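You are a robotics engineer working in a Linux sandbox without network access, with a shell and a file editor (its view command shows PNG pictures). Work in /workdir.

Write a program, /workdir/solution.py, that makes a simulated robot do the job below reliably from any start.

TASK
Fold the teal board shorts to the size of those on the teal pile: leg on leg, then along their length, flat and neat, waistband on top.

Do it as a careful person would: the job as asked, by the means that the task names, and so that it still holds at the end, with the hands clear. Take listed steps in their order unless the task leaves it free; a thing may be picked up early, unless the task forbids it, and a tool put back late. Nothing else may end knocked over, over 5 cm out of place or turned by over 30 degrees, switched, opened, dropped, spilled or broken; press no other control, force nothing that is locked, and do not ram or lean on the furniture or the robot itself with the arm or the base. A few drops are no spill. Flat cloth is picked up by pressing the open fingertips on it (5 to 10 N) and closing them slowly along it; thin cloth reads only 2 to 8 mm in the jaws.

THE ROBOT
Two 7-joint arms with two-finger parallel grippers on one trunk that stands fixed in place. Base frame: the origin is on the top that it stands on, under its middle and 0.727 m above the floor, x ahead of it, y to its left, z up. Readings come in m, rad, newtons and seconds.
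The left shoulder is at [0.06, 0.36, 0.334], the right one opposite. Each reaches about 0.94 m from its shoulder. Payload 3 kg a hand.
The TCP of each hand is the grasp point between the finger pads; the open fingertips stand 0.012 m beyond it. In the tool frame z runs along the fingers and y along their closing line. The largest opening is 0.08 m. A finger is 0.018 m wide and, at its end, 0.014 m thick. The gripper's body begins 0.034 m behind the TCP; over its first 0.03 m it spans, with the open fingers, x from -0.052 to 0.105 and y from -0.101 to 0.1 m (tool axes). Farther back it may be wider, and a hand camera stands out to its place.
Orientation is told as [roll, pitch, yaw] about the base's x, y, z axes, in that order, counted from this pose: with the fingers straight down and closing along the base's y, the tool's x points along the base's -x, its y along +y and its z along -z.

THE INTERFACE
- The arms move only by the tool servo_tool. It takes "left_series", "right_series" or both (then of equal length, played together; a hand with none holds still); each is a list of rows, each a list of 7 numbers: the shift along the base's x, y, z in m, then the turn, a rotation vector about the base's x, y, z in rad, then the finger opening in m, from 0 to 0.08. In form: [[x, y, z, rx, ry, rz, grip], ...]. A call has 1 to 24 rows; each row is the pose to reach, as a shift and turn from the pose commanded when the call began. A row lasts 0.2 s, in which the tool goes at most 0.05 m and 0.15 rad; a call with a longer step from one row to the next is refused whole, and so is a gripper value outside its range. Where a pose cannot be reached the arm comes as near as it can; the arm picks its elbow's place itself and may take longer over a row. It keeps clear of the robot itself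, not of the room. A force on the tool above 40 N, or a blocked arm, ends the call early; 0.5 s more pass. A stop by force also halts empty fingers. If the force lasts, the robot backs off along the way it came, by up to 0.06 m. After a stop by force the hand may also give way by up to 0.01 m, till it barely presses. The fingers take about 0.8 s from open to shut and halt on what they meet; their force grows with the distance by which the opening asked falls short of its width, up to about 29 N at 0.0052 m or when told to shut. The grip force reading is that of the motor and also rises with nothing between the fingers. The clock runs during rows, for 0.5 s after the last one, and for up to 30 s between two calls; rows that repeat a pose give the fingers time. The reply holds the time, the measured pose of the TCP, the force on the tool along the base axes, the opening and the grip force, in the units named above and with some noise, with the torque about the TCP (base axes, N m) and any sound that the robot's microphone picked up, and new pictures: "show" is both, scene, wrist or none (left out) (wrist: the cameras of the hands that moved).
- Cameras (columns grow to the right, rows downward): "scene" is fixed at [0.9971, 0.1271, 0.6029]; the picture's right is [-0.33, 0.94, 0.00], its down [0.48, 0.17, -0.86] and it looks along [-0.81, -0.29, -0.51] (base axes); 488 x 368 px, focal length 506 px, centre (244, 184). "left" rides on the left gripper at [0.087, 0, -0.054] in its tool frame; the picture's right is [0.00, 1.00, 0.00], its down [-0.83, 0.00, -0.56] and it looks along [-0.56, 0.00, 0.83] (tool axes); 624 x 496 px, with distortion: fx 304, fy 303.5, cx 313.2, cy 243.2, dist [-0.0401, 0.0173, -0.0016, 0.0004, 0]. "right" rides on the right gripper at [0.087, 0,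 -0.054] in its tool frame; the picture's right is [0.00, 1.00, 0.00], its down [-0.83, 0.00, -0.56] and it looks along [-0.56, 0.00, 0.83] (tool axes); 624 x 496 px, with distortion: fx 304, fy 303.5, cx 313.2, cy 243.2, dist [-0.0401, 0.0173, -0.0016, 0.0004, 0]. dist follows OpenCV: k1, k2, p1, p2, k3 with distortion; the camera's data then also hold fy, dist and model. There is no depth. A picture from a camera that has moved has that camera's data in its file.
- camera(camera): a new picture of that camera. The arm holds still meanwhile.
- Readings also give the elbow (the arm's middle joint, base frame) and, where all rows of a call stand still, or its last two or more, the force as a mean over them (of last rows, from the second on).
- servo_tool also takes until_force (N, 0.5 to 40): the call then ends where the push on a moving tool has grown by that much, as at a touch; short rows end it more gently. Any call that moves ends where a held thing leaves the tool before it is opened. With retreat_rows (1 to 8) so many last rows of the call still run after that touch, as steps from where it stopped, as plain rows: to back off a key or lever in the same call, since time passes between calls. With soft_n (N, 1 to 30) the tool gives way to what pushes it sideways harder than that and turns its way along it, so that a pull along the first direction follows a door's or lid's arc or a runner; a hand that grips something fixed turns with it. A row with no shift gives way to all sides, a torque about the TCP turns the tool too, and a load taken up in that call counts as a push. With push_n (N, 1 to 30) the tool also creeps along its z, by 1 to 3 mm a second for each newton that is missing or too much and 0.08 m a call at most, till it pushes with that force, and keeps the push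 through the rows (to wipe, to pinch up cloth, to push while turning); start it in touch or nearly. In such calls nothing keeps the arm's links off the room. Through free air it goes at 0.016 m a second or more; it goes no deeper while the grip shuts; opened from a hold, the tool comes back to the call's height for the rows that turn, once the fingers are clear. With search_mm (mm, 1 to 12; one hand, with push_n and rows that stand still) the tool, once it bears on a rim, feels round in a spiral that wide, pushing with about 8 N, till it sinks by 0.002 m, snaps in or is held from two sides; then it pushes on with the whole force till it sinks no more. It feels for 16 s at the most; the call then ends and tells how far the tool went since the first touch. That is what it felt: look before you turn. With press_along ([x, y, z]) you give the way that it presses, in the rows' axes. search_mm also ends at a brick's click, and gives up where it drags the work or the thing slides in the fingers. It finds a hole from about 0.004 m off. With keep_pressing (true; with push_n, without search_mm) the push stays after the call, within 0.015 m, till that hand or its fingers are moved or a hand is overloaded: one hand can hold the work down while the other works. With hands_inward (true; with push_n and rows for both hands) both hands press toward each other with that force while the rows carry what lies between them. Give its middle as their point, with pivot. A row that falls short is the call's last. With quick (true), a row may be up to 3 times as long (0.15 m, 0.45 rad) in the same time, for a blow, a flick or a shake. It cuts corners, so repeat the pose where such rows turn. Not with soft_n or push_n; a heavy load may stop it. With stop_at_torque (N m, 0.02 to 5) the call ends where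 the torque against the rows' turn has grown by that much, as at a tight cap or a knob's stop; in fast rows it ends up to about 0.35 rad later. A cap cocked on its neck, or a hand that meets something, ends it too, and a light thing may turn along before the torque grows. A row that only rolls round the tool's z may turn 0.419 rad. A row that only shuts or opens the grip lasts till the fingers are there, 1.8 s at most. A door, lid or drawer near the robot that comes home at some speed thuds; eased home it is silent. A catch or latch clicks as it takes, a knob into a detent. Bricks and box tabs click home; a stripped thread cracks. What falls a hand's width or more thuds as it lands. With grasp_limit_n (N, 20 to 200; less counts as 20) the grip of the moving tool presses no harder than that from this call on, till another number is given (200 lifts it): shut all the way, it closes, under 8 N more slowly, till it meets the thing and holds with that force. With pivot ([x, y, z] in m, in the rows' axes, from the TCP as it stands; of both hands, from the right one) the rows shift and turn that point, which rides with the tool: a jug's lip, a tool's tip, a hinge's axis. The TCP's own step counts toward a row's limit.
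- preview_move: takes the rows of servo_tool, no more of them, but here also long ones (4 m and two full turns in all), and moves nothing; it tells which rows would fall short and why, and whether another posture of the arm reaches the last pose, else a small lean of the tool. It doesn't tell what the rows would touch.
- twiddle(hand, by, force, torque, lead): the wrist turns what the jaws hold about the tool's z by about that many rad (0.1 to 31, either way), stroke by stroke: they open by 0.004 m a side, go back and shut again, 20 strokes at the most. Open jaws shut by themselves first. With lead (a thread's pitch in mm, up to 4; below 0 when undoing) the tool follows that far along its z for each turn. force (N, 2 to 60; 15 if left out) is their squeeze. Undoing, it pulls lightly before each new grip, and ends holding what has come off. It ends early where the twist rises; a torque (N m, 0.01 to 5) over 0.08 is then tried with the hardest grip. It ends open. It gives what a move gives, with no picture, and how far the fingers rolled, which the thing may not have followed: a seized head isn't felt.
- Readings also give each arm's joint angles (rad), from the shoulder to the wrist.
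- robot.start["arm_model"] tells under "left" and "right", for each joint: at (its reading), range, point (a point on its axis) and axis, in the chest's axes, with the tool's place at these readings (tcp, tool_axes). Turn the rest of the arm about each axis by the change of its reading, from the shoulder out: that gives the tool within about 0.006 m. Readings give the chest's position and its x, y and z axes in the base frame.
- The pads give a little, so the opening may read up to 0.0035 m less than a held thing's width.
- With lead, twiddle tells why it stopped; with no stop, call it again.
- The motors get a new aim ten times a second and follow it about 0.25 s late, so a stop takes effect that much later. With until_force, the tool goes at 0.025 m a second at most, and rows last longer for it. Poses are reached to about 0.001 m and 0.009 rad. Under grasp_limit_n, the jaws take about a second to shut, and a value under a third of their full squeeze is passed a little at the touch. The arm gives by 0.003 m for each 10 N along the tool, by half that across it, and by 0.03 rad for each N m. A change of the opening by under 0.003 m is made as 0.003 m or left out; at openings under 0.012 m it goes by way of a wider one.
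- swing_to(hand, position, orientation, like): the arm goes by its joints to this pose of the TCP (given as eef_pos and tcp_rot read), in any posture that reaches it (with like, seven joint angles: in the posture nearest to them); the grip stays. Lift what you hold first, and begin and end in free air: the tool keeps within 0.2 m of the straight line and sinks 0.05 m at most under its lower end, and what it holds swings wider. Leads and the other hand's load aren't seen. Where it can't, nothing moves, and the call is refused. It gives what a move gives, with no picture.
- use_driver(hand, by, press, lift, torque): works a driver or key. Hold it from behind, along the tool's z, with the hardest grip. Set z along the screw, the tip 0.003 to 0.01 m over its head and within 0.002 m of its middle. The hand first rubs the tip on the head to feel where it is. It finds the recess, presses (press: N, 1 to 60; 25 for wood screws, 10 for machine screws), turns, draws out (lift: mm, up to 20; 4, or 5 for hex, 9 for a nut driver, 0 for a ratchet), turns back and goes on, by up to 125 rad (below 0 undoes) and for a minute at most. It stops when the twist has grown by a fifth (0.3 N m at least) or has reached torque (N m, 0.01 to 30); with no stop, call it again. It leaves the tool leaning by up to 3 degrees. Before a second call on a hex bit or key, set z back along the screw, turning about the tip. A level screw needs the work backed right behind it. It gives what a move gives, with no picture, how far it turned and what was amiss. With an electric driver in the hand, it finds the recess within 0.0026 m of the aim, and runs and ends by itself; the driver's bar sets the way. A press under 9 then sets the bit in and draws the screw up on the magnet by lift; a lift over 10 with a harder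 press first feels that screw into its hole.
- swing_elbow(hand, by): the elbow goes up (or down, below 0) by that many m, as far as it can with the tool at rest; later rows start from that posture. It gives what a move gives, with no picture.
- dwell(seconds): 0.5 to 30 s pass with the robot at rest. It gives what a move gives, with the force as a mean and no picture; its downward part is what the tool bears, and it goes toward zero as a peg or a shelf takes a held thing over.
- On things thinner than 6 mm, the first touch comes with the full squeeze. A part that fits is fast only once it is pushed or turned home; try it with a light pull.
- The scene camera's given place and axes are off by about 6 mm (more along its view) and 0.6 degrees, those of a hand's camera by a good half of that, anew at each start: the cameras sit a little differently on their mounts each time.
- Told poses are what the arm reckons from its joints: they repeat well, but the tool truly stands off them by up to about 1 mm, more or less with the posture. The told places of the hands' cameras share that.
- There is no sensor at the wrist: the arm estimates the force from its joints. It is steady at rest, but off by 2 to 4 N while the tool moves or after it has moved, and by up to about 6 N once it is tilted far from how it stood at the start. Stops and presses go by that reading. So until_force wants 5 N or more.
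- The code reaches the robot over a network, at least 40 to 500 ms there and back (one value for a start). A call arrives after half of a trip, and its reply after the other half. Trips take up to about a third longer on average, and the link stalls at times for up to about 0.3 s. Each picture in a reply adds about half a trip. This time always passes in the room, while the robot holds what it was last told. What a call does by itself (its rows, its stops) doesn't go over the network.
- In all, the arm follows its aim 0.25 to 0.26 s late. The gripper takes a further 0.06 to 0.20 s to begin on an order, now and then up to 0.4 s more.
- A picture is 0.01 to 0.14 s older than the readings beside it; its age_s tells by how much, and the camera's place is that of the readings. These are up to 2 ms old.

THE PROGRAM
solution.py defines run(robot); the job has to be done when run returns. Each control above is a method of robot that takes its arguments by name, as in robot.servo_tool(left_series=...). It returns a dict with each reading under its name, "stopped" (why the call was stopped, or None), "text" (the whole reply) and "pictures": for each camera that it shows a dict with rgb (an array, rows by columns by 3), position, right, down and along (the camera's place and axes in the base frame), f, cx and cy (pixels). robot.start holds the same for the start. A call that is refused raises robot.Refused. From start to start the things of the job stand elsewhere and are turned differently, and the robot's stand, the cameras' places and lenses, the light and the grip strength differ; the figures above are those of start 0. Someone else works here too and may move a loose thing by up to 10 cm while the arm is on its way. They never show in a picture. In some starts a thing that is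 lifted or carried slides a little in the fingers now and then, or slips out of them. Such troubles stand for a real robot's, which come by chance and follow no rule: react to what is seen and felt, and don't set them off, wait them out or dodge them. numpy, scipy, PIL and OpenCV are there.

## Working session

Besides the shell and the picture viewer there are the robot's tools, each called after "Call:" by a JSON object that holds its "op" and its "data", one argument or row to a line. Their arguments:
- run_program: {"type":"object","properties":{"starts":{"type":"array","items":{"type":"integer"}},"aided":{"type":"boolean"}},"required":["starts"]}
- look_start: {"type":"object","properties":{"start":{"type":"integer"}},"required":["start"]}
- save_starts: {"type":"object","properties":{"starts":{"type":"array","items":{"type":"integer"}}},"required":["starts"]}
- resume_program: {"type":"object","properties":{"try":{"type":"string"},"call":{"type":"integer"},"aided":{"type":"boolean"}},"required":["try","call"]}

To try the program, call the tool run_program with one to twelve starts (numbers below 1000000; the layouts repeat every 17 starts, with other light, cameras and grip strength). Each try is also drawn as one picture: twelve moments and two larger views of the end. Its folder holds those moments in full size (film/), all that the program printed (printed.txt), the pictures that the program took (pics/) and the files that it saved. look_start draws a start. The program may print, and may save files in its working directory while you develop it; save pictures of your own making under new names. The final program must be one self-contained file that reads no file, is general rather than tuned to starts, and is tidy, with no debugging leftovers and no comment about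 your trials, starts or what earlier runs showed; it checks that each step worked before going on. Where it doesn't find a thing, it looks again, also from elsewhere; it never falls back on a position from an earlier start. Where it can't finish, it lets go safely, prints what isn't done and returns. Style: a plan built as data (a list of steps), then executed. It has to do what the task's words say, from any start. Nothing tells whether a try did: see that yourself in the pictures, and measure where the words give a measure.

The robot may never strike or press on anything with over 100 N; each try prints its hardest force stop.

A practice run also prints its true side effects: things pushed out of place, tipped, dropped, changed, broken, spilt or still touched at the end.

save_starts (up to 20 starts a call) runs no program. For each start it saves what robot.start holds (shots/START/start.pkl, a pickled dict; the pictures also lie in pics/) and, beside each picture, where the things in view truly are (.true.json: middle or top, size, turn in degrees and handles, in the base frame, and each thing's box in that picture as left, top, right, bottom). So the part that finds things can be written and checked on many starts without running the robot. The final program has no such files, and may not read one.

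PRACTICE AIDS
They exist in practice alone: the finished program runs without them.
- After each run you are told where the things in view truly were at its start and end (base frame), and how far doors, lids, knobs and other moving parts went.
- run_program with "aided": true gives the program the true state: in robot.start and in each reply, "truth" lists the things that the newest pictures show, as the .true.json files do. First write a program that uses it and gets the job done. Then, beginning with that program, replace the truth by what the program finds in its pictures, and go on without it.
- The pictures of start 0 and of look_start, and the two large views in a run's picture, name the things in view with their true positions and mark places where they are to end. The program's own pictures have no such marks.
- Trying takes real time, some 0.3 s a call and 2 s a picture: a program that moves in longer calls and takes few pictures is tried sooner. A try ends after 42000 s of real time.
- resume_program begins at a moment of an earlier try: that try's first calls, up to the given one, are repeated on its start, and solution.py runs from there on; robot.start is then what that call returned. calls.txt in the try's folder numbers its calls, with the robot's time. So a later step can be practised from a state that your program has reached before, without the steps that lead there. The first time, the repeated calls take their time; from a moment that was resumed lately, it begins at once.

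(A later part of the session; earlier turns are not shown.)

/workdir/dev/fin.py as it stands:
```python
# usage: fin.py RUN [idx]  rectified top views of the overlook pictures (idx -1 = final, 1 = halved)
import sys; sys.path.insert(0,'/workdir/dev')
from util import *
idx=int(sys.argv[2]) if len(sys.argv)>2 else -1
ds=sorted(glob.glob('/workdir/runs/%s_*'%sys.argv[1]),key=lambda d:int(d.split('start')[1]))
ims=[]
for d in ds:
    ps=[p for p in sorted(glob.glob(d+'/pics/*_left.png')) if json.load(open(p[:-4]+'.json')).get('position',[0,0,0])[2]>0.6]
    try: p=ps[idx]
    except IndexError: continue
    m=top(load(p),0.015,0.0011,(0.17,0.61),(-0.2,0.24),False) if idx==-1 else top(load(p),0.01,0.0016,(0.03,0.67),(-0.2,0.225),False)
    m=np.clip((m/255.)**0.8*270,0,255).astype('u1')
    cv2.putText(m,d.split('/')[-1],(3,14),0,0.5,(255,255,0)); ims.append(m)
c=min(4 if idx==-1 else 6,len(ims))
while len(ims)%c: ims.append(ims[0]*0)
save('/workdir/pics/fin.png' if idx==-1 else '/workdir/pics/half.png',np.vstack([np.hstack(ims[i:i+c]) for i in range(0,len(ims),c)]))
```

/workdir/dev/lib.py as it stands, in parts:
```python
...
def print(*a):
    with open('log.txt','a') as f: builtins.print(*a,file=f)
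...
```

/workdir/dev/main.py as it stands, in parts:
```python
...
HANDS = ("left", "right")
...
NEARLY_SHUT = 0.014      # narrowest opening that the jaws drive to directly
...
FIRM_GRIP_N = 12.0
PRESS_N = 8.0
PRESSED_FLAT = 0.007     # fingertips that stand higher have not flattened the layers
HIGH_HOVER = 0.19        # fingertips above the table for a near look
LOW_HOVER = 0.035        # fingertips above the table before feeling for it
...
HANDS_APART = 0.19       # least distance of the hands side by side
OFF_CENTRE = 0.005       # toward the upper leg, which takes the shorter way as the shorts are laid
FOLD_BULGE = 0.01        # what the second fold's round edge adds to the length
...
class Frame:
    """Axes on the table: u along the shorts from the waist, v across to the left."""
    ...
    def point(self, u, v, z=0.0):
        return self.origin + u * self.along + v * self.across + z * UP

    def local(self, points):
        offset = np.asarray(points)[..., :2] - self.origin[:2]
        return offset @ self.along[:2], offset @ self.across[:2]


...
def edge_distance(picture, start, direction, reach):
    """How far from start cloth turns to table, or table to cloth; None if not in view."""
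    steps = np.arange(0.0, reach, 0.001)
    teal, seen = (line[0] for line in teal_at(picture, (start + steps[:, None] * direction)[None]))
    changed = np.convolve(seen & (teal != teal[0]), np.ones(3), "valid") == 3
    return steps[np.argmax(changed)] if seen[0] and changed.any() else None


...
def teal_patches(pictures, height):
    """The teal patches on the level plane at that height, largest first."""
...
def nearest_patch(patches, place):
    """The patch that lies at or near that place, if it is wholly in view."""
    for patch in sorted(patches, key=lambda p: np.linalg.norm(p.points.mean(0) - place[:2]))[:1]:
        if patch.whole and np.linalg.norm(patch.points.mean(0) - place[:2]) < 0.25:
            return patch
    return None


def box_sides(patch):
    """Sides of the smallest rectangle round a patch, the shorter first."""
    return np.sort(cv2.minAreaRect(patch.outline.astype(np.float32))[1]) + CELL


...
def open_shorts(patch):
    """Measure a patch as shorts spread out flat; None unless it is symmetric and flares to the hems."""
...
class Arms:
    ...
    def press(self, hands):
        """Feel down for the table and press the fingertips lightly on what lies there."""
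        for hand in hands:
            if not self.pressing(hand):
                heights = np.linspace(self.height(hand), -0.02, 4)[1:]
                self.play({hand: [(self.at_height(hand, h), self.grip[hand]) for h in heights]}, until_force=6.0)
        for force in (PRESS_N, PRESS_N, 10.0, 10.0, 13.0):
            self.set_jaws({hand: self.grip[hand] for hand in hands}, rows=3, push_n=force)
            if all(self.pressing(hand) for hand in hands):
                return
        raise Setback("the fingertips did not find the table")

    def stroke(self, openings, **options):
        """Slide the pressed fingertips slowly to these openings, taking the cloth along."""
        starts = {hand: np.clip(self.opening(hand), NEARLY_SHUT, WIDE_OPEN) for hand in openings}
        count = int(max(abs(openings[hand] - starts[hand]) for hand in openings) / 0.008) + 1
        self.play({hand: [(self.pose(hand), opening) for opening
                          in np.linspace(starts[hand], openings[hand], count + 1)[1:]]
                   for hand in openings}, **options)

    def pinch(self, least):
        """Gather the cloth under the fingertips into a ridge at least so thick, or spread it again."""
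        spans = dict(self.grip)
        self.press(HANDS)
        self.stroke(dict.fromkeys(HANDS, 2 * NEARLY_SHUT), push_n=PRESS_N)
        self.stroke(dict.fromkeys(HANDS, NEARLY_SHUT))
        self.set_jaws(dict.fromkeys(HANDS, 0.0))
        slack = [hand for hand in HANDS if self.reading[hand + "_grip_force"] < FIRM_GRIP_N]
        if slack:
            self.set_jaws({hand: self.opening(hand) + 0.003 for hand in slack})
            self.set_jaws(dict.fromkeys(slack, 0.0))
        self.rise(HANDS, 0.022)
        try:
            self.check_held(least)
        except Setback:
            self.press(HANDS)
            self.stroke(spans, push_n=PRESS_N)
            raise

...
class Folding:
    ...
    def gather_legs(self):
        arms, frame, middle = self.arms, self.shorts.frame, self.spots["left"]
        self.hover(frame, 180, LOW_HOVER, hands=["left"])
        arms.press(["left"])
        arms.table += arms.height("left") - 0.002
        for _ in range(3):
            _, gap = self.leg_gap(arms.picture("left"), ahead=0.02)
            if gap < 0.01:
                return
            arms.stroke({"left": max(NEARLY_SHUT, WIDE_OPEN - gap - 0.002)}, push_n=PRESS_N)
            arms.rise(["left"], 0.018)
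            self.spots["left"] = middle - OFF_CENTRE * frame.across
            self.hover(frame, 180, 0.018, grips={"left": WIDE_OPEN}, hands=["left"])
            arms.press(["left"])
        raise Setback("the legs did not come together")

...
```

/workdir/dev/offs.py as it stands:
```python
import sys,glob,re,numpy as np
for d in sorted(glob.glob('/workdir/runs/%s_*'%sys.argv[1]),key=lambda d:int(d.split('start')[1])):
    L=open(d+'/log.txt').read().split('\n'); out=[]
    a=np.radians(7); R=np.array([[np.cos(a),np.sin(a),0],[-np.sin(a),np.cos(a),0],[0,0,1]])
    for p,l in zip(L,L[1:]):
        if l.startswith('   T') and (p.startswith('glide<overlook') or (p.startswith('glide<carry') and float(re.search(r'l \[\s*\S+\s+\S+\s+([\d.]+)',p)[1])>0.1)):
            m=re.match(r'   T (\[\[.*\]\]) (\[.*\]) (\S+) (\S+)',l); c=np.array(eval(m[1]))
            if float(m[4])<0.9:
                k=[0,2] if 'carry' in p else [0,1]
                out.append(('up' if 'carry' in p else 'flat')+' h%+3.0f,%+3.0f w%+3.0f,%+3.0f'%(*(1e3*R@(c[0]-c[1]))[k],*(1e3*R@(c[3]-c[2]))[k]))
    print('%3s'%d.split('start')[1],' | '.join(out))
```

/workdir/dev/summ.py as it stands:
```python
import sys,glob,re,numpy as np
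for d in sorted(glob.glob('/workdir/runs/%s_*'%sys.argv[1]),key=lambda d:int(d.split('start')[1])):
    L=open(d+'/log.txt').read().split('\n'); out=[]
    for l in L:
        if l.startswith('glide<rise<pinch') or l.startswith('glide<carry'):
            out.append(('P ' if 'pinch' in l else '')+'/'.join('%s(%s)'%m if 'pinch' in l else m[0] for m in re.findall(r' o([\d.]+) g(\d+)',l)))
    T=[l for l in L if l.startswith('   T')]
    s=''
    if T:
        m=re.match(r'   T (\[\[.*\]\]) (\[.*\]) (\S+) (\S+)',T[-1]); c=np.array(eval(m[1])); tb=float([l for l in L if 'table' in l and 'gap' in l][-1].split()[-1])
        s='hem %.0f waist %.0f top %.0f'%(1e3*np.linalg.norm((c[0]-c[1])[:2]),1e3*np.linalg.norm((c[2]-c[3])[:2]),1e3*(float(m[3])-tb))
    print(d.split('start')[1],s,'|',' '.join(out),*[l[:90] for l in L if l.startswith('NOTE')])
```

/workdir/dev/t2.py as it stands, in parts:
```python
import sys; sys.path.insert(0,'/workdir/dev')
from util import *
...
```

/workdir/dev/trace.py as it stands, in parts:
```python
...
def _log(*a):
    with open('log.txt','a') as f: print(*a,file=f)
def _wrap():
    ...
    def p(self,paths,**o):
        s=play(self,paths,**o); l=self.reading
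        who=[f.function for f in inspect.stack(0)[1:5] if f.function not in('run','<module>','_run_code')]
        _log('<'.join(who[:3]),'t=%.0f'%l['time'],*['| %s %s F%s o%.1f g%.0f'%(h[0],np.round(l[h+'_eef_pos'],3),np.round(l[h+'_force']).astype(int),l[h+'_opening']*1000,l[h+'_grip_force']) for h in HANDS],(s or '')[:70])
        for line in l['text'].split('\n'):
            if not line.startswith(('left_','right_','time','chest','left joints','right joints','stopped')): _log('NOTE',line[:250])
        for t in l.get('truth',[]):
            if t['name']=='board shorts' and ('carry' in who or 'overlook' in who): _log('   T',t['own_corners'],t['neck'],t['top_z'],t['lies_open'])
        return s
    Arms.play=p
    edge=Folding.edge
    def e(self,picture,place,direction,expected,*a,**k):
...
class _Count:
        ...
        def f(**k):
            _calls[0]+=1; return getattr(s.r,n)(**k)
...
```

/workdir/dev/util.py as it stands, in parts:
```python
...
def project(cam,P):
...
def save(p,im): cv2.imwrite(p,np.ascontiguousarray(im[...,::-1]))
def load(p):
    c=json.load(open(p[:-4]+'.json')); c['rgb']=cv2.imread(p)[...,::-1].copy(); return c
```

```bash
cd /workdir && python3 - <<'E'
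s=open('dev/main.py').read()
def rep(a,b):
    global s
    assert s.count(a)==1,a
    s=s.replace(a,b)
rep('''        self.stroke(dict.fromkeys(HANDS, 2 * NEARLY_SHUT), push_n=PRESS_N)
        self.stroke(dict.fromkeys(HANDS, NEARLY_SHUT))
''','''        self.stroke(dict.fromkeys(HANDS, NEARLY_SHUT))
''')
rep('self.stroke(spans, push_n=PRESS_N)','self.stroke(spans)')
rep('WIDE_OPEN - gap - 0.002)}, push_n=PRESS_N)','WIDE_OPEN - gap - 0.002)})')
rep('def stroke(self, openings, **options):','def stroke(self, openings):')
rep('''                   for hand in openings}, **options)

    def pinch''','''                   for hand in openings}, push_n=PRESS_N)

    def pinch''')
rep('/ 0.008) + 1','/ STROKE_STEP) + 1')
rep('PRESS_N = 8.0\n','PRESS_N = 8.0\nSTROKE_STEP = 0.005      # change of the opening in a row while the fingers slide\n')
rep('(PRESS_N, PRESS_N, 10.0, 10.0, 13.0)','(PRESS_N, PRESS_N, PRESS_N + 2, PRESS_N + 2, PRESS_N + 5)')
rep('OFF_CENTRE = 0.005','OFF_CENTRE = 0.003')
open('dev/main.py','w').write(s)
t=open('dev/trace.py').read()
t=t.replace('''t['lies_open'])
        return s''','''t['lies_open'])
            elif t['name']=='board shorts' and 'pinch' in who:
                c=np.array(t['own_corners']); _log('   O',*np.round(1e3*(c[0]-c[1])[:2]),*np.round(1e3*(c[3]-c[2])[:2]))
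        return s''')
open('dev/trace.py','w').write(t)
E
cat > dev/var.py <<'E'
_run2=run
def run(robot):
    global PRESS_N
    import os
    k=int(os.getcwd().split('start')[-1])
    PRESS_N=(8.0,11.0)[k%2]
    _run2(robot)
E
cat dev/main.py dev/trace.py dev/var.py > solution.py; python3 -c "import solution"
```

```text
(no output)
```

Call:
{"op": "run_program", "data": {
  "starts": [1000,1001,1002,1003,1004,1005,1006,1007,1008,1009,1010,1011],
  "aided": true
}}

```text
start 1000: the program ran to its end; ended at 128 s after 72 calls; force stops 0; side effects: none; picture: runs/019_start1000/film.png
truly, at the start (base frame, m): board shorts middle [0.345, -0.003, -0.003], its own corners (two of the hem, then the upper outer ends) [[0.606, -0.302, 0.0], [0.56, 0.331, 0.0], [0.09, 0.178, 0.001], [0.119, -0.214, 0.005]], the middle of its top edge [0.104, -0.02, -0.004], 100% lying open
truly, at the end (base frame, m): board shorts middle [0.433, 0.06, 0.003], its own corners (two of the hem, then the upper outer ends) [[0.383, -0.107, -0.005], [0.359, -0.101, 0.015], [0.283, -0.01, -0.003], [0.296, -0.021, 0.015]], the middle of its top edge [0.268, 0.168, 0.01], 31% lying open
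folded to 0.284 x 0.292 m; the pile measures 0.280 x 0.310 m

start 1001: the program ran to its end; ended at 115 s after 70 calls; force stops 1, the hardest at 49 N; side effects: none; picture: runs/019_start1001/film.png
truly, at the start (base frame, m): board shorts middle [0.345, -0.017, 0.001], its own corners (two of the hem, then the upper outer ends) [[0.583, -0.334, 0.005], [0.584, 0.3, 0.005], [0.104, 0.182, 0.005], [0.104, -0.211, 0.009]], the middle of its top edge [0.103, -0.016, 0.0], 100% lying open; folded board shorts middle [0.405, 0.509, 0.023], turned 96.0 degrees; folded board shorts middle [0.41, 0.519, 0.006], turned 93.0 degrees
truly, at the end (base frame, m): board shorts middle [0.44, 0.054, 0.008], its own corners (two of the hem, then the upper outer ends) [[0.404, -0.115, 0.0], [0.37, -0.097, 0.013], [0.29, -0.02, 0.0], [0.289, -0.026, 0.022]], the middle of its top edge [0.266, 0.164, 0.009], 32% lying open
folded to 0.286 x 0.294 m; the pile measures 0.282 x 0.306 m

start 1002: the program ran to its end; ended at 111 s after 73 calls; force stops 0; side effects: none; picture: runs/019_start1002/film.png
truly, at the start (base frame, m): board shorts middle [0.315, -0.014, -0.001], its own corners (two of the hem, then the upper outer ends) [[0.548, -0.335, 0.003], [0.559, 0.299, 0.003], [0.077, 0.189, 0.003], [0.071, -0.204, 0.007]], the middle of its top edge [0.074, -0.009, -0.002], 100% lying open; folded board shorts middle [0.288, 0.477, 0.021], turned 94.0 degrees
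truly, at the end (base frame, m): board shorts middle [0.405, 0.054, 0.006], its own corners (two of the hem, then the upper outer ends) [[0.361, -0.11, -0.002], [0.328, -0.102, 0.011], [0.263, -0.028, -0.001], [0.275, -0.037, 0.017]], the middle of its top edge [0.235, 0.149, 0.011], 30% lying open
folded to 0.278 x 0.285 m; the pile measures 0.280 x 0.313 m

start 1003: the program ran to its end; ended at 119 s after 71 calls; force stops 0; side effects: none; picture: runs/019_start1003/film.png
truly, at the start (base frame, m): board shorts middle [0.334, -0.042, -0.004], its own corners (two of the hem, then the upper outer ends) [[0.559, -0.369, -0.001], [0.586, 0.265, -0.001], [0.102, 0.166, 0.0], [0.085, -0.226, 0.004]], the middle of its top edge [0.093, -0.032, -0.005], 100% lying open
truly, at the end (base frame, m): board shorts middle [0.421, 0.058, 0.002], its own corners (two of the hem, then the upper outer ends) [[0.378, -0.113, -0.005], [0.36, -0.112, 0.007], [0.274, -0.022, -0.004], [0.291, -0.035, 0.013]], the middle of its top edge [0.251, 0.147, 0.021], 31% lying open
folded to 0.283 x 0.293 m; the pile measures 0.282 x 0.312 m

start 1004: the program ran to its end; ended at 102 s after 69 calls; force stops 0; side effects: none; picture: runs/019_start1004/film.png
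truly, at the start (base frame, m): board shorts middle [0.327, -0.022, -0.001], its own corners (two of the hem, then the upper outer ends) [[0.604, -0.306, 0.003], [0.523, 0.323, 0.003], [0.062, 0.144, 0.004], [0.113, -0.246, 0.007]], the middle of its top edge [0.087, -0.053, -0.002], 100% lying open; folded board shorts middle [0.313, 0.478, 0.021], turned 99.0 degrees; folded board shorts middle [0.318, 0.492, 0.004], turned 97.0 degrees
truly, at the end (base frame, m): board shorts middle [0.421, 0.052, 0.006], its own corners (two of the hem, then the upper outer ends) [[0.397, -0.122, -0.002], [0.353, -0.118, 0.011], [0.273, -0.029, 0.0], [0.278, -0.022, 0.018]], the middle of its top edge [0.25, 0.156, 0.007], 31% lying open
folded to 0.282 x 0.298 m; the pile measures 0.282 x 0.308 m

start 1005: the program ran to its end; ended at 111 s after 71 calls; force stops 0; side effects: none; picture: runs/019_start1005/film.png
truly, at the start (base frame, m): board shorts middle [0.347, -0.026, -0.002], its own corners (two of the hem, then the upper outer ends) [[0.596, -0.335, 0.001], [0.573, 0.299, 0.001], [0.099, 0.163, 0.002], [0.113, -0.229, 0.006]], the middle of its top edge [0.105, -0.035, -0.003], 100% lying open
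truly, at the end (base frame, m): board shorts middle [0.434, 0.059, 0.004], its own corners (two of the hem, then the upper outer ends) [[0.391, -0.113, -0.004], [0.369, -0.108, 0.006], [0.284, -0.014, -0.002], [0.301, -0.031, 0.012]], the middle of its top edge [0.271, 0.152, 0.026], 31% lying open
folded to 0.286 x 0.294 m; the pile measures 0.283 x 0.309 m

start 1006: the program ran to its end; ended at 109 s after 71 calls; force stops 0; side effects: none; picture: runs/019_start1006/film.png
truly, at the start (base frame, m): board shorts middle [0.339, -0.033, 0.0], its own corners (two of the hem, then the upper outer ends) [[0.55, -0.369, 0.003], [0.603, 0.263, 0.003], [0.115, 0.185, 0.004], [0.083, -0.207, 0.008]], the middle of its top edge [0.098, -0.013, -0.001], 100% lying open
truly, at the end (base frame, m): board shorts middle [0.429, 0.03, 0.006], its own corners (two of the hem, then the upper outer ends) [[0.383, -0.137, -0.002], [0.352, -0.118, 0.011], [0.283, -0.042, -0.002], [0.282, -0.05, 0.024]], the middle of its top edge [0.258, 0.14, 0.007], 32% lying open
folded to 0.282 x 0.294 m; the pile measures 0.281 x 0.309 m

start 1007: the program ran to its end; ended at 112 s after 71 calls; force stops 0; side effects: none; picture: runs/019_start1007/film.png
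truly, at the start (base frame, m): board shorts middle [0.329, -0.013, 0.002], its own corners (two of the hem, then the upper outer ends) [[0.588, -0.313, 0.006], [0.544, 0.32, 0.006], [0.074, 0.168, 0.007], [0.102, -0.224, 0.01]], the middle of its top edge [0.088, -0.03, 0.001], 100% lying open; folded board shorts middle [0.285, 0.489, 0.024], turned 108.0 degrees
truly, at the end (base frame, m): board shorts middle [0.42, 0.05, 0.01], its own corners (two of the hem, then the upper outer ends) [[0.385, -0.119, 0.001], [0.345, -0.112, 0.017], [0.283, -0.04, 0.002], [0.279, -0.027, 0.023]], the middle of its top edge [0.253, 0.147, 0.002], 30% lying open
folded to 0.279 x 0.290 m; the pile measures 0.284 x 0.309 m

start 1008: the program ran to its end; ended at 122 s after 71 calls; force stops 0; side effects: none; picture: runs/019_start1008/film.png
truly, at the start (base frame, m): board shorts middle [0.339, 0.0, -0.001], its own corners (two of the hem, then the upper outer ends) [[0.584, -0.312, 0.003], [0.569, 0.322, 0.003], [0.093, 0.193, 0.003], [0.102, -0.2, 0.007]], the middle of its top edge [0.097, -0.005, -0.002], 100% lying open
truly, at the end (base frame, m): board shorts middle [0.428, 0.048, 0.006], its own corners (two of the hem, then the upper outer ends) [[0.379, -0.101, -0.002], [0.369, -0.115, 0.009], [0.278, -0.026, -0.001], [0.299, -0.041, 0.022]], the middle of its top edge [0.256, 0.142, 0.016], 31% lying open
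folded to 0.284 x 0.290 m; the pile measures 0.280 x 0.306 m

start 1009: the program ran to its end; ended at 104 s after 71 calls; force stops 0; side effects: none; picture: runs/019_start1009/film.png
truly, at the start (base frame, m): board shorts middle [0.348, 0.019, -0.001], its own corners (two of the hem, then the upper outer ends) [[0.631, -0.259, 0.003], [0.535, 0.368, 0.003], [0.079, 0.178, 0.004], [0.139, -0.21, 0.008]], the middle of its top edge [0.109, -0.018, -0.002], 100% lying open; folded board shorts middle [0.334, 0.551, 0.021], turned 104.0 degrees; folded board shorts middle [0.338, 0.562, 0.004], turned 102.0 degrees
truly, at the end (base frame, m): board shorts middle [0.45, 0.066, 0.006], its own corners (two of the hem, then the upper outer ends) [[0.424, -0.104, -0.002], [0.401, -0.106, 0.001], [0.297, -0.021, 0.001], [0.305, -0.02, 0.019]], the middle of its top edge [0.271, 0.16, 0.017], 32% lying open
folded to 0.292 x 0.296 m; the pile measures 0.284 x 0.308 m

start 1010: the program ran to its end; ended at 128 s after 88 calls; force stops 0; side effects: none; picture: runs/019_start1010/film.png
truly, at the start (base frame, m): board shorts middle [0.318, 0.008, 0.0], its own corners (two of the hem, then the upper outer ends) [[0.608, -0.263, 0.004], [0.498, 0.362, 0.004], [0.046, 0.161, 0.004], [0.115, -0.225, 0.008]], the middle of its top edge [0.08, -0.034, -0.001], 100% lying open; folded board shorts middle [0.308, 0.545, 0.022], turned 100.0 degrees; folded board shorts middle [0.313, 0.559, 0.005], turned 97.0 degrees
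truly, at the end (base frame, m): board shorts middle [0.403, 0.054, 0.007], its own corners (two of the hem, then the upper outer ends) [[0.352, -0.119, -0.001], [0.33, -0.11, 0.004], [0.266, -0.03, 0.0], [0.268, -0.033, 0.02]], the middle of its top edge [0.232, 0.153, 0.009], 31% lying open
could not aim at the waistband: the shorts are not where they were seen
folded to 0.278 x 0.297 m; the pile measures 0.283 x 0.311 m

start 1011: the program ran to its end; ended at 117 s after 71 calls; force stops 0; side effects: none; picture: runs/019_start1011/film.png
truly, at the start (base frame, m): board shorts middle [0.313, 0.028, 0.001], its own corners (two of the hem, then the upper outer ends) [[0.58, -0.266, 0.005], [0.52, 0.366, 0.005], [0.054, 0.202, 0.005], [0.092, -0.189, 0.009]], the middle of its top edge [0.073, 0.005, 0.0], 100% lying open; folded board shorts middle [0.326, 0.552, 0.023], turned 90.0 degrees
truly, at the end (base frame, m): board shorts middle [0.412, 0.053, 0.008], its own corners (two of the hem, then the upper outer ends) [[0.37, -0.114, 0.0], [0.349, -0.108, 0.011], [0.271, -0.036, 0.001], [0.271, -0.039, 0.016]], the middle of its top edge [0.234, 0.151, 0.008], 31% lying open
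folded to 0.282 x 0.293 m; the pile measures 0.282 x 0.308 m
```

```bash
cd /workdir; python3 dev/summ.py 019; python3 dev/offs.py 019; python3 dev/fin.py 019; for d in runs/019_*; do echo -n "${d#*start}: "; awk '/STEP 8/{f=1} /STEP 9/{f=0} f' $d/log.txt | grep -E "^   O|^stroke" | sed -E 's/^stroke.* o([0-9.]+) g.* o([0-9.]+) g[0-9]+ ?(stopped)?.*/S(\1 \2 \3)/; s/^   O (\S+) \S+ (\S+) .*/\1,\2/' | tr '\n' ' '; echo; done
```

```text
1000 hem 25 waist 17 top 30 | P 7.4(17)/5.5(19) 7.3/5.4 7.2/5.3 P 8.4(19)/11.5(20) 8.3/11.5 8.2/11.5
1001 hem 38 waist 6 top 38 | P 3.6(40)/5.0(40) 3.6/5.0 3.6/4.7 P 8.6(34)/7.9(39) 8.6/7.9 7.9/7.6 NOTE stops so far: 1, the hardest at 49 N NOTE stops so far: 1, the hardest at 49 N NOTE stops so far: 1, the hardest at 49 N NOTE stops so far: 1, the hardest at 49 N NOTE stops so far: 1, the hardest at 49 N NOTE stops so far: 1, the hardest at 49 N NOTE stops so far: 1, the hardest at 49 N NOTE stops so far: 1, the hardest at 49 N NOTE stops so far: 1, the hardest at 49 N NOTE stops so far: 1, the hardest at 49 N NOTE stops so far: 1, the hardest at 49 N NOTE stops so far: 1, the hardest at 49 N NOTE stops so far: 1, the hardest at 49 N NOTE stops so far: 1, the hardest at 49 N NOTE stops so far: 1, the hardest at 49 N NOTE stops so far: 1, the hardest at 49 N NOTE stops so far: 1, the hardest at 49 N NOTE stops so far: 1, the hardest at 49 N NOTE stops so far: 1, the hardest at 49 N NOTE stops so far: 1, the hardest at 49 N NOTE stops so far: 1, the hardest at 49 N NOTE stops so far: 1, the hardest at 49 N NOTE stops so far: 1, the hardest at 49 N
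1002 hem 34 waist 15 top 39 | P 4.0(26)/5.5(19) 4.0/5.5 4.0/5.3 P 7.8(23)/7.3(16) 7.8/7.3 7.8/7.1
1003 hem 18 waist 21 top 36 | P 4.1(29)/5.4(21) 4.1/5.4 4.1/5.4 P 8.2(18)/7.7(20) 8.2/7.7 8.0/7.7
1004 hem 44 waist 9 top 37 | P 6.5(41)/4.9(41) 6.5/4.9 6.2/4.9 P 7.8(37)/7.8(14) 7.8/7.8 7.8/7.8
1005 hem 23 waist 24 top 33 | P 4.0(29)/5.5(24) 4.0/5.5 4.0/5.3 P 7.5(22)/7.5(16) 7.5/7.5 7.4/7.5
1006 hem 36 waist 8 top 34 | P 3.8(32)/5.4(32) 3.8/5.4 3.8/5.1 P 8.0(14)/7.7(21) 8.0/7.7 7.7/7.7
1007 hem 41 waist 14 top 38 | P 6.1(5)/5.3(42) 4.4/5.1 4.4/5.1 P 8.0(11)/7.8(39) 8.0/7.8 7.8/7.8
1008 hem 17 waist 26 top 39 | P 4.4(29)/4.8(43) 4.4/4.8 4.4/4.8 P 7.8(35)/7.0(15) 7.4/7.0 6.7/7.0
1009 hem 23 waist 8 top 33 | P 4.1(24)/7.2(12) 4.1/6.7 4.1/6.2 P 9.1(24)/6.7(17) 9.1/6.7 8.6/6.7
1010 hem 24 waist 4 top 39 | P 3.9(24)/5.2(19) 3.9/5.2 3.9/5.2 P 7.8(26)/8.6(17) 7.8/8.6 7.8/8.6
1011 hem 22 waist 3 top 33 | P 3.9(28)/5.1(34) 3.9/5.1 3.9/5.1 P 7.8(29)/8.0(34) 7.8/8.0 7.6/8.0
1000 up h-10,+17 w-11, +4 | flat h +9, +7 w +8, -8 | up h+33,+10 w-13, +5 | flat h+23, -9 w+12,-13
1001 
1002 up h -9,+17 w-17, +3 | flat h+12, +6 w +6, -9 | up h+40,+12 w-20,+14 | flat h+32,-12 w+11,-10
1003 up h -8,+14 w-14, +5 | flat h +9, +1 w +8,-12 | up h+28, +0 w +0, +8 | flat h+18, -3 w+15,-15
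1004 up h-25,+11 w-21,+26 | flat h -7, +2 w -3,+15 | up h+35,+22 w-16, +5 | flat h+43, -9 w +6, +6
1005 up h-11,+14 w-12, +5 | flat h +8, -1 w +7,-14 | up h+38, +4 w +1, +5 | flat h+21, -8 w+15,-19
1006 up h-17, +0 w-26, +2 | flat h +0,-15 w -2, -8 | up h+43,+11 w-22, +4 | flat h+28,-23 w -2, -8
1007 up h-22, +4 w-25,+16 | flat h -3, -4 w -3, +8 | up h+38,+20 w-23, +6 | flat h+39,-12 w -2,+13
1008 up h -3,+21 w-19, +2 | flat h+22, +5 w+12,-10 | up h+26, -7 w +3,+12 | flat h+12,+13 w+19,-17
1009 up h-14,+12 w-21,+20 | flat h +3, +4 w +4, -0 | up h+24, +5 w -2,+10 | flat h+23, -1 w +8, +0
1010 up h-10, +0 w-16, +5 | flat h +1,-14 w +3, -7 | up h+31, +5 w-19, +7 | flat h+21,-12 w +2, -3
1011 up h-11, +5 w-14, +2 | flat h +2, -6 w +3, -7 | up h+25, +4 w-14, +4 | flat h+20, -9 w -0, -3
1000: 8.0,9.0 8.0,9.0 7.0,9.0 S(15.0 15.2 ) 3.0,10.0 3.0,11.0 3.0,9.0 
1001: 3.0,1.0 3.0,1.0 3.0,1.0 S(14.8 14.0 ) 1.0,2.0 0.0,2.0 1.0,2.0 
1002: 11.0,7.0 10.0,7.0 10.0,8.0 S(14.5 14.5 stopped) 1.0,10.0 1.0,12.0 1.0,11.0 0.0,13.0 1.0,11.0 
1003: 9.0,8.0 9.0,9.0 9.0,9.0 S(14.3 14.6 ) 6.0,13.0 5.0,15.0 4.0,15.0 
1004: -7.0,-5.0 -7.0,-4.0 -7.0,-4.0 S(14.3 15.1 ) -12.0,-2.0 -15.0,1.0 -13.0,1.0 
1005: 7.0,9.0 7.0,8.0 7.0,8.0 S(14.6 14.6 stopped) 4.0,13.0 3.0,13.0 4.0,14.0 
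1006: 2.0,-1.0 2.0,0.0 2.0,0.0 S(15.7 15.7 ) 0.0,0.0 0.0,1.0 0.0,0.0 
1007: -3.0,-4.0 -3.0,-4.0 -3.0,-3.0 S(14.6 14.3 ) -11.0,-4.0 -12.0,-2.0 -11.0,-3.0 
1008: 21.0,13.0 20.0,14.0 20.0,14.0 S(21.1 21.8 stopped) 14.0,18.0 12.0,25.0 13.0,24.0 
1009: 3.0,4.0 4.0,4.0 4.0,4.0 S(10.6 15.1 stopped) 0.0,5.0 -1.0,7.0 0.0,6.0 
1010: 3.0,4.0 3.0,4.0 2.0,4.0 S(14.6 13.0 stopped) 2.0,4.0 2.0,4.0 2.0,4.0 
1011: 3.0,4.0 3.0,4.0 3.0,4.0 S(16.3 13.3 stopped) 1.0,4.0 1.0,4.0 1.0,4.0 
```

```bash
cd /workdir; sed -i "s/'stopped')): _log('NOTE'/'stopped','stops so')): _log('NOTE'/" dev/trace.py; n=$(grep -n "stops so far" runs/019_start1001/log.txt | head -1 | cut -d: -f1); sed -n "$((n-7)),$((n+5))p" runs/019_start1001/log.txt | cut -c1-230; echo; grep -n -A2 "STEP 3" runs/019_start1010/log.txt | cut -c1-160; grep -h -A1 "STEP 3" runs/019_*/log.txt runs/016_*/log.txt | grep edge | awk '{printf "%.3f ", $NF}'; echo; ls runs/019_start1010/pics | grep png | head -14 | tr '\n' ' '
```

```text
press<pinch<pinch_centre_line t=39 | l [ 0.546 -0.019  0.013] F[0 1 2] o79.9 g0 | r [ 0.138 -0.02   0.014] F[0 1 5] o50.0 g0 stopped in row 3 (right hand): the force on the tool changed by as muc
   O -3.0 -566.0 -1.0 -395.0
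set_jaws<press<pinch t=40 | l [ 0.546 -0.019  0.013] F[-1  2 11] o79.9 g0 | r [ 0.137 -0.02   0.014] F[1 0 5] o50.0 g0 
   O -3.0 -566.0 -1.0 -395.0
set_jaws<press<pinch t=42 | l [ 0.546 -0.019  0.013] F[-2  2 12] o79.9 g0 | r [ 0.137 -0.02   0.014] F[-5 -1 20] o50.0 g0 
   O -3.0 -566.0 -1.0 -395.0
stroke<pinch<pinch_centre_line t=43 | l [ 0.546 -0.02   0.014] F[0 1 2] o73.1 g0 | r [ 0.138 -0.02   0.014] F[1 0 7] o46.1 g0 stopped in row 1 (right hand): the force on the tool passed its limit 
NOTE stops so far: 1, the hardest at 49 N
   O -4.0 -560.0 -2.0 -393.0
set_jaws<pinch<pinch_centre_line t=45 | l [ 0.547 -0.02   0.014] F[-1  1  3] o3.6 g40 | r [ 0.138 -0.019  0.015] F[ 0  0 10] o5.0 g40 
NOTE stops so far: 1, the hardest at 49 N
   O -2.0 -509.0 -1.0 -355.0
glide<rise<pinch t=46 | l [ 0.546 -0.02   0.032] F[-1  0  1] o3.6 g40 | r [ 0.137 -0.02   0.031] F[ 1  0 -1] o5.0 g40 

27:STEP 3 aim at the waistband call 19
28-   edge [ 0.106 -0.032] [-1.  -0.2] 0.035 None
29-set_jaws<withdraw t=27 | l [0.518 0.039 0.012] F[-2 -1  7] o79.8 g0 | r [ 0.106 -0.031  0.048] F[0 0 1] o49.9 g0 
--
53:STEP 3 aim at the waistband call 36
54-   edge [ 0.11  -0.031] [-1.  -0.2] 0.035 0.019
55-glide<hover<aim_at_waistband t=52 | l [0.519 0.043 0.012] F[0 1 9] o79.8 g0 | r [ 0.126 -0.028  0.045] F[-2  0  0] o49.9 g0 
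0.034 0.044 0.026 0.032 0.037 0.027 0.033 0.032 0.040 0.031 0.000 0.019 0.032 0.036 0.035 0.031 0.042 0.043 0.030 0.028 0.027 0.037 0.029 0.029 0.028 
000_left.png 000_right.png 000_scene.png 002_left.png 003_right.png 007_left.png 008_right.png 011_left.png 015_left.png 022_left.png 023_right.png 030_left.png 031_right.png 035_left.png 
```

View /workdir/pics/fin.png

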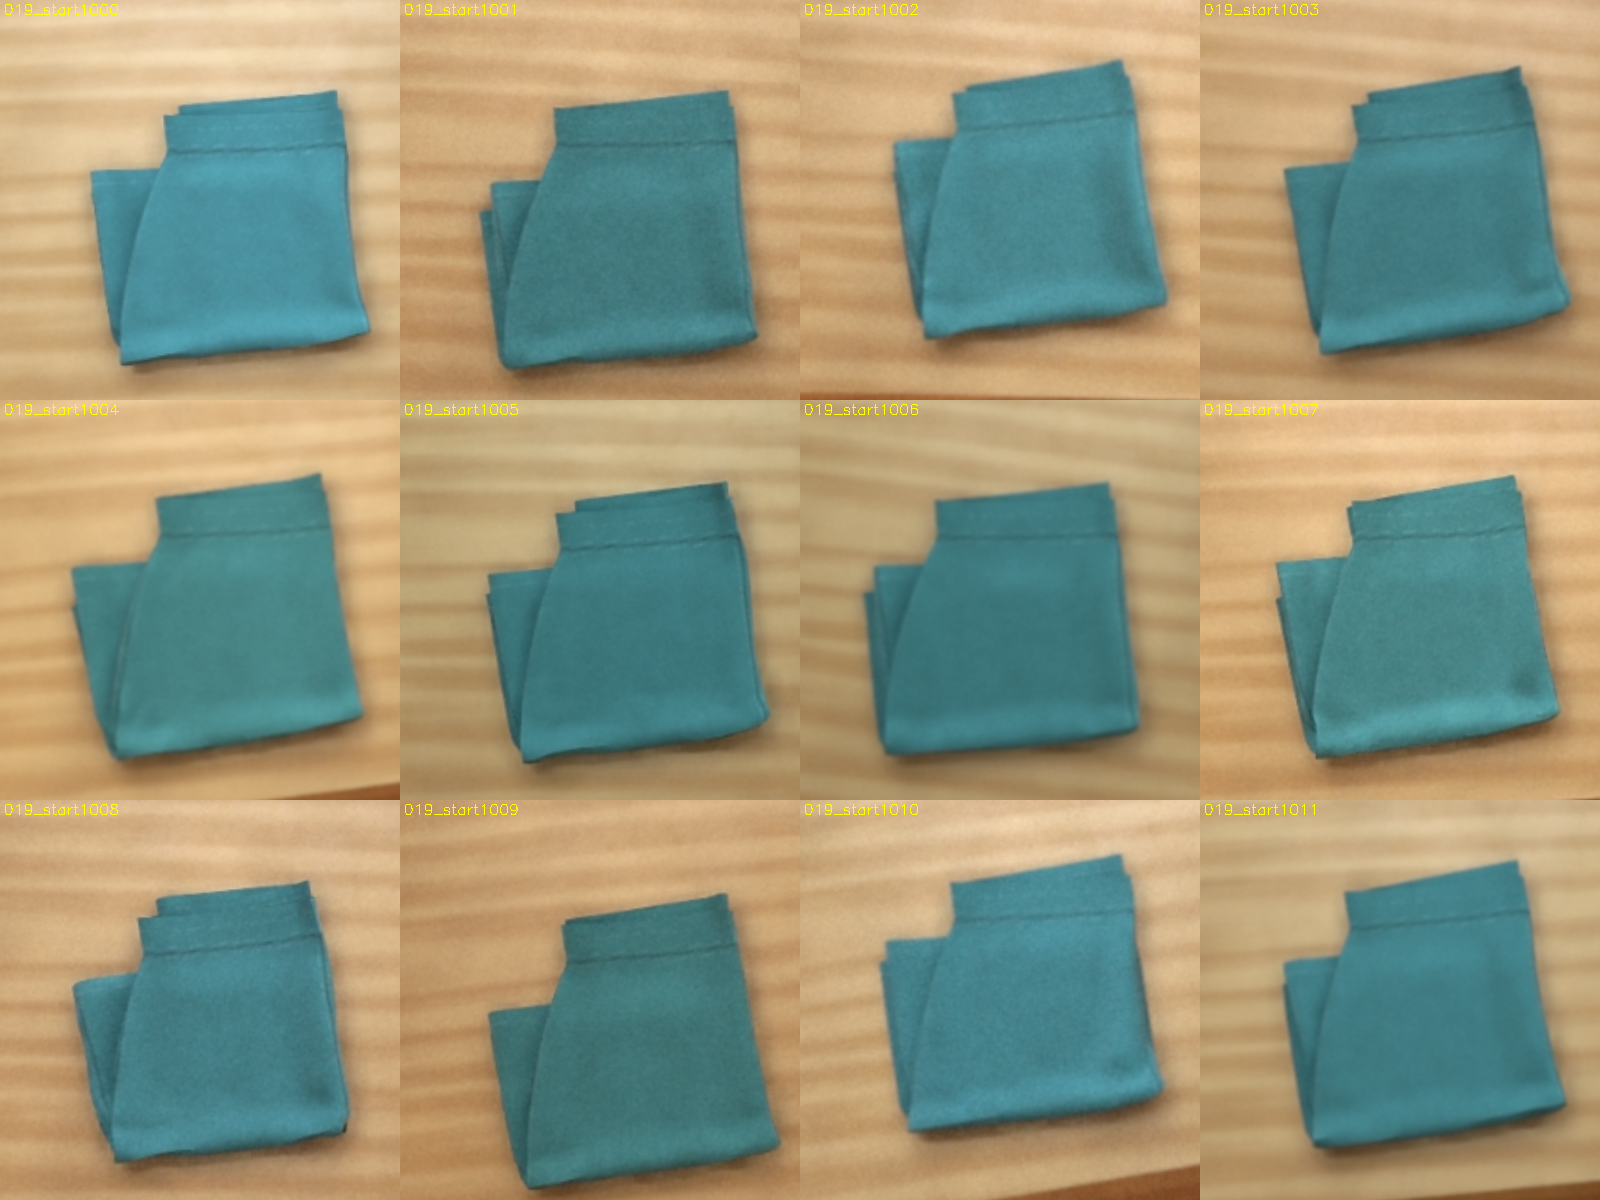

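```bash
cd /workdir && python3 - <<'E'
import glob,re,sys
sys.path.insert(0,'dev')
from util import *
import main as M
for d in sorted(glob.glob('runs/01[4679]_*')):
    for l in open(d+'/log.txt'):
        F=re.findall(r'F\[\s*(-?\d+)\s+(-?\d+)\s+(-?\d+)\]',l)
        lim=13 if '019' in d and int(d[-1])%2 else 10
        if F and max(abs(int(x)) for f in F for x in f)>lim: print(d[5:],l[:135].strip())
ims=[]
for p in ['runs/019_start1010/pics/023_right.png','runs/019_start1010/pics/008_right.png',sorted(glob.glob('runs/019_start1010/pics/04*_right.png'))[0]]:
    c=load(p); im=c['rgb'].copy(); f=cv2.GaussianBlur(im.astype('f4'),(0,0),0.8); r,g,b=np.moveaxis(f,-1,0)
    m=(g>1.18*r+3)&(b>r)&(g>0.72*b)
    cv2.drawContours(im,cv2.findContours(m.astype('u1'),cv2.RETR_LIST,1)[0],-1,(255,255,0),1)
    for t in (0,0.035):
        u,v=project(c,np.array([0.106-t,-0.032-0.17*t,0.002])); cv2.circle(im,(int(u),int(v)),3,(255,0,0),-1)
    ims.append(im)
save('pics/a.png',cv2.resize(np.hstack(ims),None,fx=0.8,fy=0.8,interpolation=cv2.INTER_AREA))
E
```

```text
014_start7 set_jaws<pinch<pinch t=81 | l [0.372 0.147 0.015] F[-1 -2 14] o8.6 g34 | r [ 0.398 -0.053  0.013] F[-1  0  6] o6.6 g25
019_start1000 set_jaws<pinch<pinch_cross_line t=106 | l [0.38  0.144 0.012] F[ 0  1 11] o10.3 g23 | r [ 0.411 -0.05   0.011] F[ 1  0 10] o12.2 g22
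019_start1001 set_jaws<press<pinch t=42 | l [ 0.546 -0.019  0.013] F[-2  2 12] o79.9 g0 | r [ 0.137 -0.02   0.014] F[-5 -1 20] o50.0 g0
019_start1003 set_jaws<pinch<pinch_cross_line t=98 | l [0.367 0.155 0.01 ] F[ 0 -1 11] o8.3 g18 | r [ 0.402 -0.053  0.011] F[ 0  0 15] o11.1 g28
019_start1005 stroke<pinch<pinch_centre_line t=38 | l [ 0.554 -0.025  0.01 ] F[-1 -2 12] o13.3 g4 | r [ 0.145 -0.035  0.011] F[ 2 -3 17] o13.1 g0
019_start1005 set_jaws<pinch<pinch_centre_line t=44 | l [ 0.554 -0.025  0.01 ] F[-3  1 14] o5.1 g9 | r [ 0.145 -0.035  0.011] F[2 1 4] o5.5 g24
019_start1005 set_jaws<pinch<pinch_centre_line t=47 | l [ 0.553 -0.025  0.01 ] F[0 2 4] o4.0 g30 | r [ 0.146 -0.035  0.01 ] F[ 2 -4 24] o5.5 g24
019_start1007 set_jaws<press<pinch t=32 | l [ 0.528 -0.003  0.014] F[-1  3 11] o79.6 g0 | r [ 0.125 -0.033  0.015] F[ 2 -2 18] o50.0 g0
019_start1007 set_jaws<pinch<pinch_centre_line t=42 | l [ 0.528 -0.003  0.015] F[ 0  2 10] o8.2 g13 | r [ 0.124 -0.032  0.015] F[ 5  0 26] o7.4 g8
019_start1007 set_jaws<press<pinch t=84 | l [0.366 0.141 0.017] F[-2  3 10] o71.8 g0 | r [ 0.39  -0.051  0.016] F[ 1 -2 14] o72.0 g0
019_start1011 press<pinch<pinch_centre_line t=35 | l [0.511 0.043 0.014] F[-1  2  2] o79.8 g0 | r [0.113 0.01  0.013] F[ 0 -5 28] o50.1 g1 stopped in
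019_start1011 set_jaws<press<pinch t=36 | l [0.512 0.043 0.013] F[-3  3 10] o79.8 g0 | r [0.113 0.01  0.013] F[-1 -1 14] o49.9 g0
019_start1011 set_jaws<pinch<pinch_centre_line t=48 | l [0.512 0.042 0.014] F[1 2 0] o7.8 g0 | r [0.113 0.01  0.014] F[ 0 -2 24] o5.3 g34
019_start1011 set_jaws<pinch<pinch_centre_line t=50 | l [0.513 0.042 0.014] F[1 2 2] o3.9 g28 | r [0.113 0.01  0.014] F[ 3 -1 17] o5.3 g34
```

View /workdir/pics/a.png

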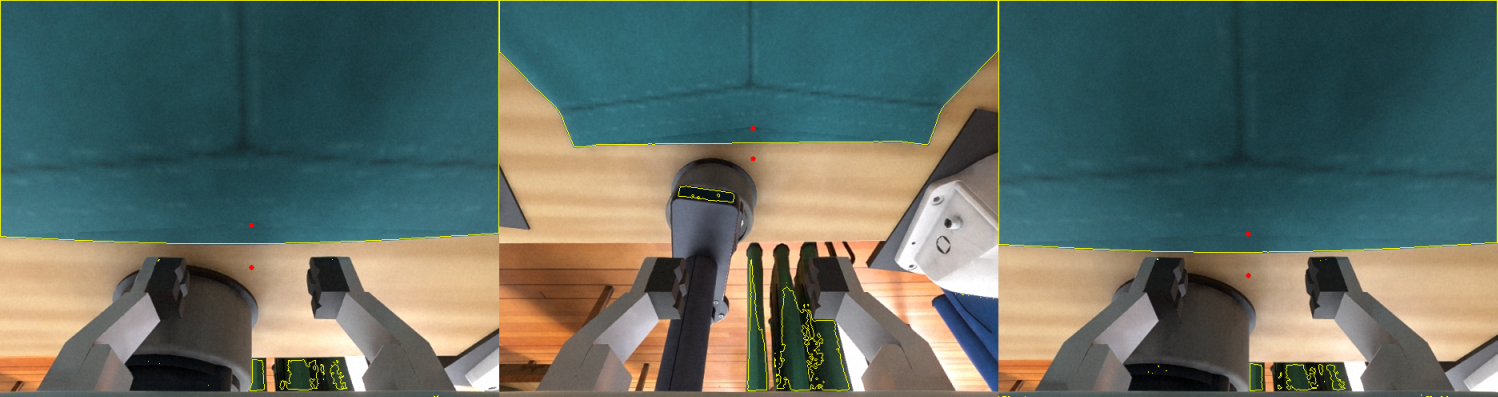

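```bash
cd /workdir && cat > dev/t3.py <<'E'
import sys,re; sys.path.insert(0,'/workdir/dev')
from util import *
import main as M
R=[]
for d in sorted(glob.glob('/workdir/runs/01[4679]_*')):
    L=open(d+'/log.txt').read().split('\n')
    m=re.match(r'   T (\[\[.*\]\]) (\[.*\])',[l for l in L if l.startswith('   T')][0]); c=np.array(eval(m[1])); n=np.array(eval(m[2]))
    F=M.Frame(n,(c[0]+c[1])/2-n); row=[]
    P=[load(d+'/pics/002_left.png'),load(d+'/pics/003_right.png')]
    for ps in ([P[0]],[P[1]],P):
        s=M.open_shorts(M.teal_patches(ps,0)[0]._replace(whole=True)); row.append(F.local(s.frame.point(0.035,0))[1])
    row.append(F.local(s.frame.origin)[0])
    p=load(sorted(glob.glob(d+'/pics/*_right.png'))[2]); st=F.point(0.035,0,0.004)
    l,r=(M.edge_distance(p,st,k*F.across,0.3) for k in (1,-1)); row+=[(l-r)/2,0.035-M.edge_distance(p,st,-F.along,0.1)]
    hang=[l for a,l in zip(L,L[1:]) if a.startswith('glide<carry')][0]; m=re.match(r'   T (\[\[.*\]\])',hang)
    c=np.array(eval(m[1])) if m else np.zeros((4,3))
    R.append(row+[(c[3,2]-c[2,2])])
R=np.array(R)*1e3
print('surveyL surveyR surveyBoth survey_u near_v near_u hang'); print('mean',R.mean(0).round(1)); print('std ',R.std(0).round(1)); print('max ',abs(R).max(0).round(1))
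for w in (0.3,0.4,0.5,0.6): e=w*R[:,2]+(1-w)*R[:,4]; f=w*R[:,1]+(1-w)*R[:,4]; print(w,'both',e.mean().round(1),e.std().round(1),abs(e).max().round(1),'right',f.mean().round(1),f.std().round(1),abs(f).max().round(1))
e=(R[:,3]+R[:,5])/2; print('u avg',e.mean().round(1),e.std().round(1),abs(e).max().round(1))
E
python3 dev/t3.py
```

```text
surveyL surveyR surveyBoth survey_u near_v near_u hang
mean [-1.   0.5 -0.2  1.8  0.   3.2  6.2]
std  [4.4 3.8 2.6 3.4 2.8 3.2 8. ]
max  [ 8.2 10.4  6.1  8.9  5.5 10.  26. ]
0.3 both -0.0 1.9 4.2 right 0.2 1.3 3.1
0.4 both -0.1 1.7 3.7 right 0.2 1.1 2.9
0.5 both -0.1 1.6 3.3 right 0.3 1.3 3.4
0.6 both -0.1 1.6 3.1 right 0.3 1.6 4.4
u avg 2.5 1.6 5.7
```

```bash
cd /workdir && cat > dev/t4.py <<'E'
import sys,re; sys.path.insert(0,'/workdir/dev')
from util import *
import main as M
from scipy.spatial import cKDTree
C=[];W=[];G=[];S=[]
for d in sorted(glob.glob('/workdir/runs/0*_*')):
    try: P=[load(d+'/pics/002_left.png'),load(d+'/pics/003_right.png')]
    except Exception: continue
    if P[0]['position'][2]<0.6: continue
    ps=M.teal_patches(P,0); s=M.open_shorts(ps[0]); G.append(cKDTree(ps[0].outline).query(ps[1].outline)[0].min())
    pile=M.nearest_patch(M.teal_patches(P[:1],M.PILE_HEIGHT),ps[1].points.mean(0)); S.append([s.half_width,*M.box_sides(pile),*abs(M.box_sides(pile)-s.half_width)])
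    for p in P:
        for L,pt in ((C,s.frame.point(0.2,0.05)),(W,s.frame.point(0.3,-0.36))):
            u,v=project(p,pt); r,g,b=np.median(p['rgb'][int(v)-4:int(v)+5,int(u)-4:int(u)+5].reshape(-1,3),0); L.append([g/r,b/r,g/b,g])
for n,L in (('cloth',C),('wood',W),('sizes',S)): print(n,len(L),np.min(L,0).round(3),np.max(L,0).round(3))
print('gap',np.sort(G)[:6].round(3), 'side margin',np.sort([s[3]-s[4] for s in S])[:8].round(3))
E
python3 dev/t4.py
```

```text
cloth 76 [ 1.833  1.792  0.87  78.   ] [  2.341   2.597   1.023 140.   ]
wood 76 [  0.698   0.441   1.363 108.   ] [  0.851   0.622   1.651 184.   ]
sizes 38 [0.311 0.276 0.3   0.031 0.001] [0.319 0.286 0.314 0.04  0.014]
gap [0.026 0.026 0.027 0.028 0.028 0.033] side margin [0.02  0.02  0.023 0.023 0.024 0.024 0.025 0.025]
```

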